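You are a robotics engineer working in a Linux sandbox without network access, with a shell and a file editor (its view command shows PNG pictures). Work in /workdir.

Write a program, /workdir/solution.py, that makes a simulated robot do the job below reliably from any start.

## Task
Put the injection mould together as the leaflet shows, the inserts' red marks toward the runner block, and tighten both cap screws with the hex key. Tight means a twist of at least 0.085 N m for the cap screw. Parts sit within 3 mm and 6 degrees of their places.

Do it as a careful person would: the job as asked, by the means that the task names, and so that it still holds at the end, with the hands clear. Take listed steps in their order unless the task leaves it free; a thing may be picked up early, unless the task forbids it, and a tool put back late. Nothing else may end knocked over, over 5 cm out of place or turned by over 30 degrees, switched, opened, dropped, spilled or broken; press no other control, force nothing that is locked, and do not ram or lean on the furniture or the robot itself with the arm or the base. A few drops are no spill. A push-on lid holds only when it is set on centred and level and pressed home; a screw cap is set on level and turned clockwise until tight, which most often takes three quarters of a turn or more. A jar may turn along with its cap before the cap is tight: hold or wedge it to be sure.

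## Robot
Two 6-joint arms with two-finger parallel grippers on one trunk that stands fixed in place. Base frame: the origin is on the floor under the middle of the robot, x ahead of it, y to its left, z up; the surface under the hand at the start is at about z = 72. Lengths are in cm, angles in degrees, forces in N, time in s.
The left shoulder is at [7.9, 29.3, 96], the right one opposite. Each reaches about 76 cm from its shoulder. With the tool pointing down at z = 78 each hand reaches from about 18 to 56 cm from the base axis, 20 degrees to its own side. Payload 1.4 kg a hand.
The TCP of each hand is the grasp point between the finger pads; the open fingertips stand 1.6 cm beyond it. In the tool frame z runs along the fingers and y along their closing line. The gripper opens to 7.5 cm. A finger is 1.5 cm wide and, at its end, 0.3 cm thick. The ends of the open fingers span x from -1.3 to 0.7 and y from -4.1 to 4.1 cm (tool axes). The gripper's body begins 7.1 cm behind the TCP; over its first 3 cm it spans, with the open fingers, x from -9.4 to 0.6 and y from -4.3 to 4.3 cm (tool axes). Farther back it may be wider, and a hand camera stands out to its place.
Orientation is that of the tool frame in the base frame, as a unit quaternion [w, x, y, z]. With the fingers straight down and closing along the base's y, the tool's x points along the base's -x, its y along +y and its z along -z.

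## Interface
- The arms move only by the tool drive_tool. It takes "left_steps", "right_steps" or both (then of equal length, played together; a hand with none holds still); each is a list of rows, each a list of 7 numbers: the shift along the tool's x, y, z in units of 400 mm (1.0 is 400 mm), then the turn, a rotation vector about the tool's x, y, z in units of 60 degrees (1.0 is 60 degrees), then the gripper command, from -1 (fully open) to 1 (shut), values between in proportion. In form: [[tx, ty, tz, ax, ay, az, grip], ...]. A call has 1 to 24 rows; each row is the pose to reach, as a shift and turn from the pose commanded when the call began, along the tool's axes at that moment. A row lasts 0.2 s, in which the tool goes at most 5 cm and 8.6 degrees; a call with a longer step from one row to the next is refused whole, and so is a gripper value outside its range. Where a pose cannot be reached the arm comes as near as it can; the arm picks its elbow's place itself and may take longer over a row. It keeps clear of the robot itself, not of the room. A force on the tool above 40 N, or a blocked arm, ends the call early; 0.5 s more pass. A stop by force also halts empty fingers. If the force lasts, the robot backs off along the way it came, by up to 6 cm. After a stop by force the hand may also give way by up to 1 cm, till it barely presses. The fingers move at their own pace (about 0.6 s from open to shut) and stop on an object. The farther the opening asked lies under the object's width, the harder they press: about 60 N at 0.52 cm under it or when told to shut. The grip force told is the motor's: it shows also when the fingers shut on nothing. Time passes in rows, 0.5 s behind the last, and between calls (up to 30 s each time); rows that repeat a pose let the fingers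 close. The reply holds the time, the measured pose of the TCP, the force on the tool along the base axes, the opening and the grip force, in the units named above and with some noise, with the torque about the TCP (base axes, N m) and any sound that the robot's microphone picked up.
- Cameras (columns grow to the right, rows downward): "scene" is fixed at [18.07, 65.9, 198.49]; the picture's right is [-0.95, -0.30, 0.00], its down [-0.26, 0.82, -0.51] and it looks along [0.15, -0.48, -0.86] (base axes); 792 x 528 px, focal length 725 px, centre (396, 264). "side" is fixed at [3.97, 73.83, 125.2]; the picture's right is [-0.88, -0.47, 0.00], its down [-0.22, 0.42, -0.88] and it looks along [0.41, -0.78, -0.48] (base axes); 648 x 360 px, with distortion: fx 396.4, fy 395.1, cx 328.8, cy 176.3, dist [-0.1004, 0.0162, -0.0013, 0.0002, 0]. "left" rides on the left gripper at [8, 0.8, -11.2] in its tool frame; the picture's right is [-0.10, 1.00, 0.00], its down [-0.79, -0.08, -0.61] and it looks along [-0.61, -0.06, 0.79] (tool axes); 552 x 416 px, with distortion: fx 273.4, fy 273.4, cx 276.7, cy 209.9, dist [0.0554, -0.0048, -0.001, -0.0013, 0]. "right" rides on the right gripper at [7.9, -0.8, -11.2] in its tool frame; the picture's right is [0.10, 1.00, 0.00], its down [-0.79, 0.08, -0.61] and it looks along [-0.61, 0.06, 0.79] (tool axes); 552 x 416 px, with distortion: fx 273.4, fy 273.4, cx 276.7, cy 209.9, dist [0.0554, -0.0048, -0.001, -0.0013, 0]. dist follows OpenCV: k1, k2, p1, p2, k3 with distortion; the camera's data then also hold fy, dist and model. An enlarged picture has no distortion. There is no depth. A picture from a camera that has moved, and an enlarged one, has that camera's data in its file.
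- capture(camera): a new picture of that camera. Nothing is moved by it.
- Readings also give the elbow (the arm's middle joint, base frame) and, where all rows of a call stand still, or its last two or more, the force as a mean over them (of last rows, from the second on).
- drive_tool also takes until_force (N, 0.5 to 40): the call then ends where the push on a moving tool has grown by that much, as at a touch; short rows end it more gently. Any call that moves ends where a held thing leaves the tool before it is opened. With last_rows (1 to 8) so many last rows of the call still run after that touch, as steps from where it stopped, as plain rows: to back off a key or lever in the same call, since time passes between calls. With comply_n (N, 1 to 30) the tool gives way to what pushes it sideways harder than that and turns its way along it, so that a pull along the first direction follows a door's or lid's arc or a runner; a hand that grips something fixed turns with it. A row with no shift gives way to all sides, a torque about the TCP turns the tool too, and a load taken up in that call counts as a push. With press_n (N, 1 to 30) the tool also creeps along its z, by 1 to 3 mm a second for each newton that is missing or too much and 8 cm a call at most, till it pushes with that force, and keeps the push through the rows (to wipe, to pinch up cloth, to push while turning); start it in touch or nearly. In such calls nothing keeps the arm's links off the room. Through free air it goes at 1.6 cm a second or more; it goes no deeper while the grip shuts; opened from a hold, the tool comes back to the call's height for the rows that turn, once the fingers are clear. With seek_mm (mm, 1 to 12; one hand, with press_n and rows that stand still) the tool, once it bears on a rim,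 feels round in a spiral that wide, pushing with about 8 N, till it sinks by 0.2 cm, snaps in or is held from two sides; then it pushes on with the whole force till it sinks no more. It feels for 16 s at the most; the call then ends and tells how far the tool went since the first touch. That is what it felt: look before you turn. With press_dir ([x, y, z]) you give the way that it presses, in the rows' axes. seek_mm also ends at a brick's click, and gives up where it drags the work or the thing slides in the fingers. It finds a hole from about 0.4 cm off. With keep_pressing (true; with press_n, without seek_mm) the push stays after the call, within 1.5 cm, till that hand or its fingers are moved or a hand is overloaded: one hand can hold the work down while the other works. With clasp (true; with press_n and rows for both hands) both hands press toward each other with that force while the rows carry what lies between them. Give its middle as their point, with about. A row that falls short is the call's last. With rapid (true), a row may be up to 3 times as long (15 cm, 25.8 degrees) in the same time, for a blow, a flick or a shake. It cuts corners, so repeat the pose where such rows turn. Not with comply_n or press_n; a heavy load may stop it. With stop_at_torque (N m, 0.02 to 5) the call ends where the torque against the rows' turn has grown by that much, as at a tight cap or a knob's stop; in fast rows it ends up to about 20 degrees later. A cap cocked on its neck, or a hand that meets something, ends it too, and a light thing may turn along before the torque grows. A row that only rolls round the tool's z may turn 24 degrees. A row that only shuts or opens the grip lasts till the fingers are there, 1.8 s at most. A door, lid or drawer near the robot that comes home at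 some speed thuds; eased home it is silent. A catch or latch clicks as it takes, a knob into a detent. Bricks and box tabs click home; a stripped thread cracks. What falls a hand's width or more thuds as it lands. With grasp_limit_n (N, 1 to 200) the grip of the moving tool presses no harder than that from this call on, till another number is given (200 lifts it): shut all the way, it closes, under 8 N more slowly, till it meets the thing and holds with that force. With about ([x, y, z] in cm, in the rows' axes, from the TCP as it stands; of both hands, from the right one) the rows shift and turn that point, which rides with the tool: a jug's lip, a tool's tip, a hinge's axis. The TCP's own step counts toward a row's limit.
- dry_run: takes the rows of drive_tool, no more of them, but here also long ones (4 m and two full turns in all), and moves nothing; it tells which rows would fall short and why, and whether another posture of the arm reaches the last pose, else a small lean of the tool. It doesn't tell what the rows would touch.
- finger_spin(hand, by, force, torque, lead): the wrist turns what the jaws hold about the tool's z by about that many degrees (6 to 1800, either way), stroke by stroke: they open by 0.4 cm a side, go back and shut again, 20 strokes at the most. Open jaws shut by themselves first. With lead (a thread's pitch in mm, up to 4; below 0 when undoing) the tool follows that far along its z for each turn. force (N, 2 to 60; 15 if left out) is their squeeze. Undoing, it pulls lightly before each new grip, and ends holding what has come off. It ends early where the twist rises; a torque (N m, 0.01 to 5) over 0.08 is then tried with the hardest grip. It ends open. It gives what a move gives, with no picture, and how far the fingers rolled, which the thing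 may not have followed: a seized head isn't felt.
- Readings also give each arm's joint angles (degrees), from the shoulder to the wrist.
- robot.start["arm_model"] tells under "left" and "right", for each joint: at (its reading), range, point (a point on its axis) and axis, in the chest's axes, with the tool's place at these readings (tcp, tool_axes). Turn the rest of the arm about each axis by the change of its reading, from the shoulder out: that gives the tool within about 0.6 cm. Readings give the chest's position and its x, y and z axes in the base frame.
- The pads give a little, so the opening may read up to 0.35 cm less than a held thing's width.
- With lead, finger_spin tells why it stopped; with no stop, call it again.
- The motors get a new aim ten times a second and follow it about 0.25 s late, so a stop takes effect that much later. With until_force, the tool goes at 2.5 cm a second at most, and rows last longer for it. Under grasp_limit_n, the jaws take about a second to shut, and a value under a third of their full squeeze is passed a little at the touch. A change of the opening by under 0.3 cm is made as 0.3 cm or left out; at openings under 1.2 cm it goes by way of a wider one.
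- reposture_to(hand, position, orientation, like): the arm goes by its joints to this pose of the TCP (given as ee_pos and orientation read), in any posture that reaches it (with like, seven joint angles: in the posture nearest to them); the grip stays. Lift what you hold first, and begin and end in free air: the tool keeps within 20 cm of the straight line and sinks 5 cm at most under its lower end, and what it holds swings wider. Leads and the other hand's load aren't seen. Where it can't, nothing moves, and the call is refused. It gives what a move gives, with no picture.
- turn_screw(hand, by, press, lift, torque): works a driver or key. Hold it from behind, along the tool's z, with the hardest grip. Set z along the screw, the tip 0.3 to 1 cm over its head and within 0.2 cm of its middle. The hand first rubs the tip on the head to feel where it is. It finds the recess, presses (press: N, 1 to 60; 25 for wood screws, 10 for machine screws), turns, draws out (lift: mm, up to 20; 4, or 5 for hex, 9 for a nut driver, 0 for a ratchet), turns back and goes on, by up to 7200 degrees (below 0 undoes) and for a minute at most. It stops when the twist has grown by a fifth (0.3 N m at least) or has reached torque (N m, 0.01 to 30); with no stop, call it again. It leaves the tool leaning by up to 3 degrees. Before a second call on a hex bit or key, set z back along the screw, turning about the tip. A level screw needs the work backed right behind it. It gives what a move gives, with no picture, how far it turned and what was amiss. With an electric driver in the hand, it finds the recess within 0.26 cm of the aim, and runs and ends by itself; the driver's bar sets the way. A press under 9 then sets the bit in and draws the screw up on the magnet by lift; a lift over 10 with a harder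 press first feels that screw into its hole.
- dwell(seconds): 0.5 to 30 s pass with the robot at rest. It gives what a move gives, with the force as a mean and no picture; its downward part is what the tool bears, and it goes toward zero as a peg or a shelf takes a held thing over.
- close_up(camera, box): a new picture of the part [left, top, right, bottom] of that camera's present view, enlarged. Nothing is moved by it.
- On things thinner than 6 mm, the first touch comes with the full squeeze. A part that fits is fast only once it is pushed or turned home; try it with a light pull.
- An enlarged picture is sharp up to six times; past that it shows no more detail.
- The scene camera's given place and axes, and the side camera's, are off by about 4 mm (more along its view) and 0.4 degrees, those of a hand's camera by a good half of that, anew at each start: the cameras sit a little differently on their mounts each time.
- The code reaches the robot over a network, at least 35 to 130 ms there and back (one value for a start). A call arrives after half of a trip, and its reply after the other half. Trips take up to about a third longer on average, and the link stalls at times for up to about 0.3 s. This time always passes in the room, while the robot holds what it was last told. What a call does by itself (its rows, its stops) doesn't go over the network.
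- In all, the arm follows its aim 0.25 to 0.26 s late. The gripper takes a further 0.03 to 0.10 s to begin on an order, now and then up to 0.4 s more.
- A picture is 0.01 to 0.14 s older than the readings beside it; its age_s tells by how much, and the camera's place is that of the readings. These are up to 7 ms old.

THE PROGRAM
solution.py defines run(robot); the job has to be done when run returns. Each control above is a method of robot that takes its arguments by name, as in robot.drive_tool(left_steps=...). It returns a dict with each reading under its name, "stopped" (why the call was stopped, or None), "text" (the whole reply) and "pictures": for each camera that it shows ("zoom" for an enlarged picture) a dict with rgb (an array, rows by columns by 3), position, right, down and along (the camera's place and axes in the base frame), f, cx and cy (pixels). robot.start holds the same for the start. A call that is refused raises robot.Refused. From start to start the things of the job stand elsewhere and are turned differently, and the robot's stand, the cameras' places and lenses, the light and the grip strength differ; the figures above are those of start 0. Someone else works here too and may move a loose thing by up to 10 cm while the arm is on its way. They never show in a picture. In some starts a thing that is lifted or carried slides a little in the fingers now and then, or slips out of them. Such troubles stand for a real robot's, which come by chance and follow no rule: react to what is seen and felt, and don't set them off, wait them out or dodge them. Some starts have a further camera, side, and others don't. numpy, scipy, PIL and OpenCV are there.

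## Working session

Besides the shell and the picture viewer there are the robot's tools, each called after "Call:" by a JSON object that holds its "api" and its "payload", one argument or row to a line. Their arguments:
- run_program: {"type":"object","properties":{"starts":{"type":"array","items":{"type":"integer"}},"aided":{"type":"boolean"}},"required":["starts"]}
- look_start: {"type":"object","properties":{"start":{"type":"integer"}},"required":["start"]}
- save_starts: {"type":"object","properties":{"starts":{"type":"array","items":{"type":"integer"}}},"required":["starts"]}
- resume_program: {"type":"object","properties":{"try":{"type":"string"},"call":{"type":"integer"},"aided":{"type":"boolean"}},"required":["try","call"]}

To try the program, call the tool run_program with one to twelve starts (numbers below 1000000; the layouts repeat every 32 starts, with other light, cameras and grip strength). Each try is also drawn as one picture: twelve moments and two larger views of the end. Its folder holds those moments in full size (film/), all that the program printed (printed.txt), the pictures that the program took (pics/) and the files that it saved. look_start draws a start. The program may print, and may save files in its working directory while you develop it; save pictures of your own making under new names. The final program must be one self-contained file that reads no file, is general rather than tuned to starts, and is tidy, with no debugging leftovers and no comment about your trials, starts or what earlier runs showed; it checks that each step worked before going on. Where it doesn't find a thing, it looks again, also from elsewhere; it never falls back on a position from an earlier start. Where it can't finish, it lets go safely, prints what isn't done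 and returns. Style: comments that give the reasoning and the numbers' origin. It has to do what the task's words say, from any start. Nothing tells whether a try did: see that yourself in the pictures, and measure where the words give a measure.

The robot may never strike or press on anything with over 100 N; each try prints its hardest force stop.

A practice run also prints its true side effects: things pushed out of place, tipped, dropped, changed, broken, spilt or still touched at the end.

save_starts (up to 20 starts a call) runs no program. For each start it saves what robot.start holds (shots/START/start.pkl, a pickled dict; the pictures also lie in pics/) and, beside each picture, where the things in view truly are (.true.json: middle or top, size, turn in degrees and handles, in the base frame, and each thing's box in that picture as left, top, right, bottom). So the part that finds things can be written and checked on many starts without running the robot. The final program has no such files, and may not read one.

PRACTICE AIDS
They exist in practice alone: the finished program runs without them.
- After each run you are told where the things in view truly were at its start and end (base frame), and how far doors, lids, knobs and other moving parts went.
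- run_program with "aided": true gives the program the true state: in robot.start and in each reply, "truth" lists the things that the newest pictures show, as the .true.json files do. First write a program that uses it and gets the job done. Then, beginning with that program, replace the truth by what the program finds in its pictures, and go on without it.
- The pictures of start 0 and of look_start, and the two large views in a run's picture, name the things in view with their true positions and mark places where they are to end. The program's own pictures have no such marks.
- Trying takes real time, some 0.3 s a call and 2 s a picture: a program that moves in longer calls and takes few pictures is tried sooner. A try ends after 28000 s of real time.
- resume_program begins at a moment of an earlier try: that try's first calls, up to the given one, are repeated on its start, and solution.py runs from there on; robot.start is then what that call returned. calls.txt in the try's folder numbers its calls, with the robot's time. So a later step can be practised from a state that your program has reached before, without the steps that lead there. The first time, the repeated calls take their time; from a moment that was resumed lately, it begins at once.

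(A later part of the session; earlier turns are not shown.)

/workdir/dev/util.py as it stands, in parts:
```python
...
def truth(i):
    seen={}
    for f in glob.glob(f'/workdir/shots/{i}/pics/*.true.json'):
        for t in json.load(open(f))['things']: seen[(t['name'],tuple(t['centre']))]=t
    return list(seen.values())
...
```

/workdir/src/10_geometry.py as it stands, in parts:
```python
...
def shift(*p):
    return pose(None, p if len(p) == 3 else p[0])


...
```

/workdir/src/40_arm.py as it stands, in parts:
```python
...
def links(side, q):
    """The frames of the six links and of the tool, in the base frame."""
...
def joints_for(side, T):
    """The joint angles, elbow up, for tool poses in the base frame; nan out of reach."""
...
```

View /tmp/a.png

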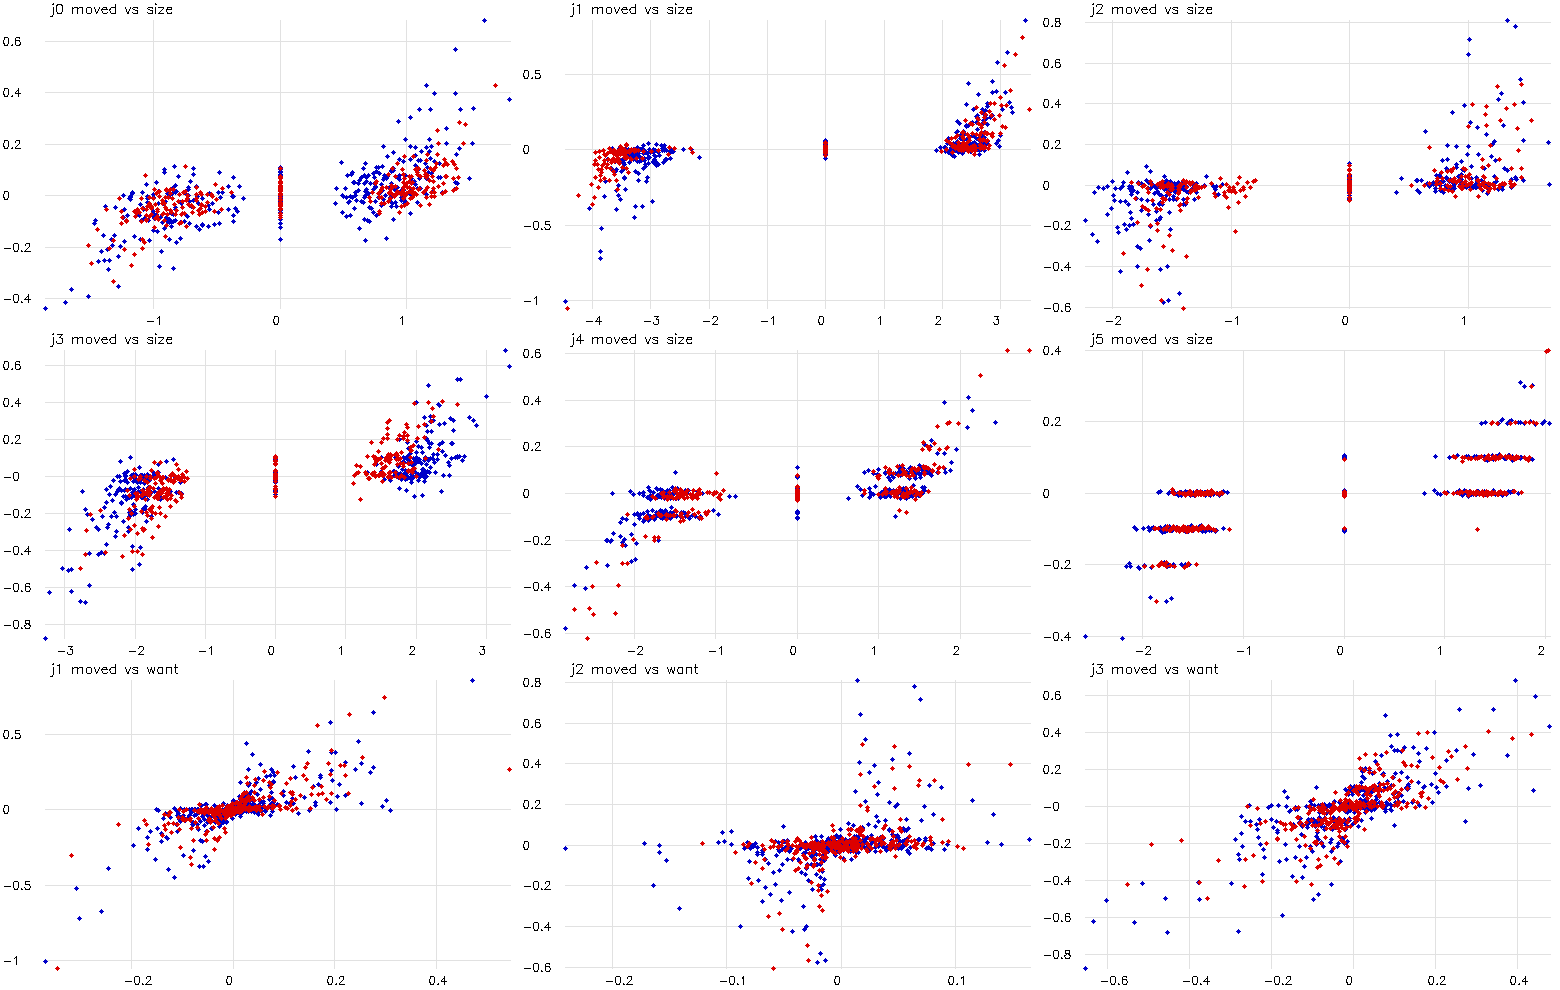

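```bash
cd /workdir && cat > /tmp/v.py <<'E'
from lib import *
for s in(0,10):
  L=[l for l in pickle.load(open(f'/workdir/runs/010_start{s}/log.pkl','rb')) if l[0]=='line']
  for i,l in enumerate(L):
    T=links(-1,l[1])[-1];d=l[1]-joints_for(-1,shift(0,0,3)@T)
    print(s,[.25,.5,1.][i%3],l[1].round(),'move',d.round(1),'err',l[2]-l[1])
E
./p /tmp/v.py
```

```text
0 0.25 [13. 47. 85. 51.  4. 14.] move [ 0.   2.9  2.2 -5.1  0.  -0. ] err [-0.01 -0.25  0.09 -0.03  0.19 -0.09]
0 0.5 [ 26.  43.  90.  49.   3. -41.] move [ 0.   3.   2.2 -5.3  0.  -0. ] err [-0.13 -0.2   0.28  0.22  0.02  0.11]
0 1.0 [ 32.  48.  78.  53.   1. -38.] move [ 0.   2.5  2.7 -5.2  0.   0. ] err [ 0.02 -0.56  0.57  0.09  0.09  0.07]
0 0.25 [32. 39. 94. 44. -2. 58.] move [ 0.   3.   2.5 -5.5 -0.  -0. ] err [-0.08 -0.24  0.22 -0.09  0.06 -0.03]
0 0.5 [36. 44. 86. 49. -2.  2.] move [ 0.   2.7  2.6 -5.3  0.  -0. ] err [-0.03  0.01 -0.05  0.29 -0.03  0.07]
0 1.0 [32. 45. 84. 50. -2. -5.] move [ 0.   2.7  2.6 -5.3 -0.  -0. ] err [-0.07 -0.02  0.08  0.16  0.01  0.29]
0 0.25 [ 25.  43.  88.  48.  -1. -49.] move [-0.   2.8  2.5 -5.3 -0.   0. ] err [-0.09  0.03 -0.21  0.24  0.08  0.24]
0 0.5 [ 28.  44.  86.  48.  -1. -43.] move [ 0.   2.7  2.6 -5.3 -0.  -0. ] err [-0.07 -0.53  0.57 -0.32  0.07 -0.09]
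0 1.0 [ 34.  33. 105.  40.  -2.  56.] move [-0.   3.4  2.4 -5.8 -0.   0. ] err [-0.23 -0.32  0.6   0.19  0.27  0.31]
0 0.25 [34. 38. 96. 44. -2. 46.] move [ 0.   3.1  2.4 -5.5  0.  -0. ] err [-0.17 -0.32  0.17 -0.11 -0.2   0.34]
0 0.5 [ 28.  35. 102.  41.  -2.  24.] move [ 0.   3.3  2.4 -5.7 -0.  -0. ] err [-0.14 -0.1  -0.15  0.58  0.17  0.28]
0 1.0 [ 19.  31. 108.  39.  -1. -63.] move [ 0.   3.5  2.4 -5.9  0.  -0. ] err [ 0.02 -0.    0.02  0.66  0.13  0.51]
0 0.25 [ 18.  37.  99.  42.  -1. -47.] move [-0.   3.2  2.4 -5.6 -0.   0. ] err [-0.1  -0.22  0.09  0.14  0.07  0.16]
0 0.5 [ 28.  34. 103.  41.  -2.  25.] move [-0.   3.3  2.4 -5.8 -0.   0. ] err [-0.17 -0.05 -0.06  0.34  0.37 -0.02]
10 0.25 [19. 55. 66. 59. -0. -0.] move [ 0.   2.1  3.1 -5.2 -0.  -0. ] err [-0.01 -0.24 -0.04  0.01 -0.32  0.05]
10 0.5 [ 30.  53.  69.  57.  -0. -54.] move [-0.   2.2  3.  -5.2 -0.   0. ] err [ 0.05  0.1  -0.41  0.47  0.29 -0.04]
10 1.0 [ 34.  65.  46.  68.   0. -47.] move [ 0.   1.   4.9 -5.9 -0.  -0. ] err [-0.05 -0.6   0.53 -0.01  0.08 -0.03]
10 0.25 [33. 54. 67. 58. -0. 49.] move [-0.   2.1  3.1 -5.2 -0.   0. ] err [ 0.16 -0.07 -0.25  0.13 -0.12 -0.07]
10 0.5 [36. 61. 54. 64. -0. -5.] move [ 0.   1.6  3.9 -5.4 -0.   0. ] err [-0.04 -0.27  0.12  0.09 -0.15  0.2 ]
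10 1.0 [ 32.  62.  52.  65.  -0. -13.] move [ 0.   1.5  4.1 -5.5 -0.  -0. ] err [ 0.01 -0.35  0.66  0.07 -0.16  0.08]
10 0.25 [ 26.  58.  59.  62.  -0. -58.] move [ 0.   1.8  3.5 -5.3 -0.  -0. ] err [ 0.06 -0.09 -0.07  0.1   0.2  -0.07]
10 0.5 [ 30.  61.  55.  64.  -0. -52.] move [ 0.   1.6  3.8 -5.4 -0.   0. ] err [ 0.03 -0.16 -0.27  0.27 -0.05 -0.02]
10 1.0 [34. 46. 82. 51. -0. 48.] move [ 0.   2.6  2.6 -5.2  0.   0. ] err [-0.05  0.15 -0.41  0.61 -0.07 -0.08]
10 0.25 [34. 53. 70. 57. -0. 38.] move [-0.   2.2  2.9 -5.2  0.   0. ] err [-0.04 -0.42  0.34 -0.24  0.03  0.02]
10 0.5 [29. 48. 78. 53. -0. 15.] move [-0.   2.5  2.7 -5.2 -0.   0. ] err [ 0.02  0.03 -0.3   0.3   0.27  0.01]
10 1.0 [ 22.  44.  87.  49.  -0. -73.] move [ 0.   2.8  2.5 -5.3  0.   0. ] err [-0.05  0.13 -0.08  0.5   0.15 -0.1 ]
10 0.25 [ 20.  50.  76.  54.  -0. -58.] move [ 0.   2.5  2.7 -5.2  0.   0. ] err [-0.04 -0.44  0.37 -0.22  0.36 -0.26]
10 0.5 [29. 47. 80. 52. -0. 16.] move [ 0.   2.6  2.7 -5.2 -0.  -0. ] err [-0.09  0.03 -0.02  0.27 -0.08  0.01]
```

```bash
cd /workdir && cat > /tmp/v.py <<'E'
from lib import *
D={}
for i in range(32):
    for t in truth(i):
        c=np.array(t['centre']);d=min(np.hypot(c[0]-6,c[1]-30),np.hypot(c[0]-6,c[1]+30))
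        D.setdefault(t['name'],[]).append((round(d),i,t['tilt']))
for n,L in D.items():
    L=sorted(set(L));print(n,len(L),'near',[(int(a),b,c) for a,b,c in L[:4]],'far',[(int(a),b,c) for a,b,c in L[-7:]])
print([ (t['name'],t['centre'],t['size'],t['tilt'],t['yaw']) for i in range(32) for t in truth(i) if t['name'] not in('guide pillar','brass sprue pin','runner block','cavity insert','core pin','mould plate','sprue bush','locating ring','cap screw')][:6])
print([(i,t['name'][:6],t['tilt']) for i in range(32) for t in truth(i) if t['tilt'] not in(0,) and not (t['name']=='cap screw' and abs(t['tilt']-86)<4)])
E
./p /tmp/v.py
```

```text
guide pillar 115 near [(43, 0, 0), (43, 3, 0), (43, 6, 0), (43, 8, 0)] far [(54, 15, 0), (54, 21, 0), (55, 9, 0), (55, 21, 0), (56, 1, 0), (56, 5, 0), (56, 9, 0)]
brass sprue pin 32 near [(37, 23, 0), (38, 6, 0), (38, 14, 0), (38, 24, 0)] far [(47, 11, 0), (47, 13, 0), (47, 15, 0), (48, 21, 0), (49, 9, 0), (50, 1, 0), (50, 5, 0)]
runner block 32 near [(20, 25, 15), (22, 27, 0), (24, 12, 0), (24, 28, 0)] far [(52, 24, 0), (53, 0, 0), (53, 6, 0), (56, 2, 0), (57, 29, 0), (59, 15, 90), (61, 5, 0)]
cavity insert 64 near [(20, 16, 14), (23, 12, 0), (23, 14, 0), (24, 4, 0)] far [(54, 17, 0), (54, 23, 0), (56, 13, 0), (56, 31, 0), (57, 10, 0), (59, 9, 0), (60, 21, 0)]
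core pin 125 near [(18, 8, 0), (21, 23, 0), (21, 26, 90), (24, 24, 0)] far [(58, 26, 0), (58, 30, 0), (59, 1, 0), (60, 21, 0), (63, 9, 0), (63, 15, 0), (64, 15, 0)]
mould plate 32 near [(20, 14, 0), (44, 25, 0), (45, 3, 0), (45, 16, 0)] far [(54, 9, 0), (54, 21, 0), (55, 26, 0), (55, 27, 0), (58, 13, 0), (60, 11, 0), (61, 1, 0)]
sprue bush 32 near [(26, 23, 0), (28, 6, 0), (28, 14, 0), (28, 24, 0)] far [(37, 11, 0), (37, 13, 0), (37, 15, 0), (37, 21, 0), (39, 9, 0), (40, 1, 0), (40, 5, 0)]
locating ring 32 near [(21, 23, 0), (24, 12, 0), (24, 26, 0), (27, 4, 0)] far [(46, 13, 0), (48, 14, 0), (50, 25, 0), (53, 27, 0), (57, 16, 0), (62, 1, 0), (67, 21, 0)]
cap screw 31 near [(20, 3, 85), (22, 8, 85), (25, 25, 85), (28, 27, 85)] far [(48, 13, 85), (49, 12, 85), (49, 22, 85), (51, 0, 85), (51, 15, 85), (52, 19, 85), (55, 28, 108)]
mould bolster 1 near [(48, 21, 0)] far [(48, 21, 0)]
[('mould bolster', [49.5, -9.5, 74.2], [23.0, 9.0, 2.8], 0, -90.0)]
[(1, 'cavity', 14), (2, 'cavity', 12), (3, 'core p', 90), (4, 'runner', 19), (4, 'mould ', 5), (5, 'core p', 90), (8, 'cavity', 12), (8, 'cavity', 12), (14, 'cavity', 15), (15, 'runner', 90), (15, 'core p', 16), (16, 'cavity', 14), (17, 'core p', 90), (18, 'runner', 90), (18, 'core p', 90), (19, 'mould ', 8), (22, 'locati', 20), (24, 'cavity', 18), (25, 'runner', 15), (26, 'cavity', 14), (26, 'core p', 90), (26, 'core p', 90), (28, 'cap sc', 108), (30, 'cap sc', 102), (31, 'runner', 13)]
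```

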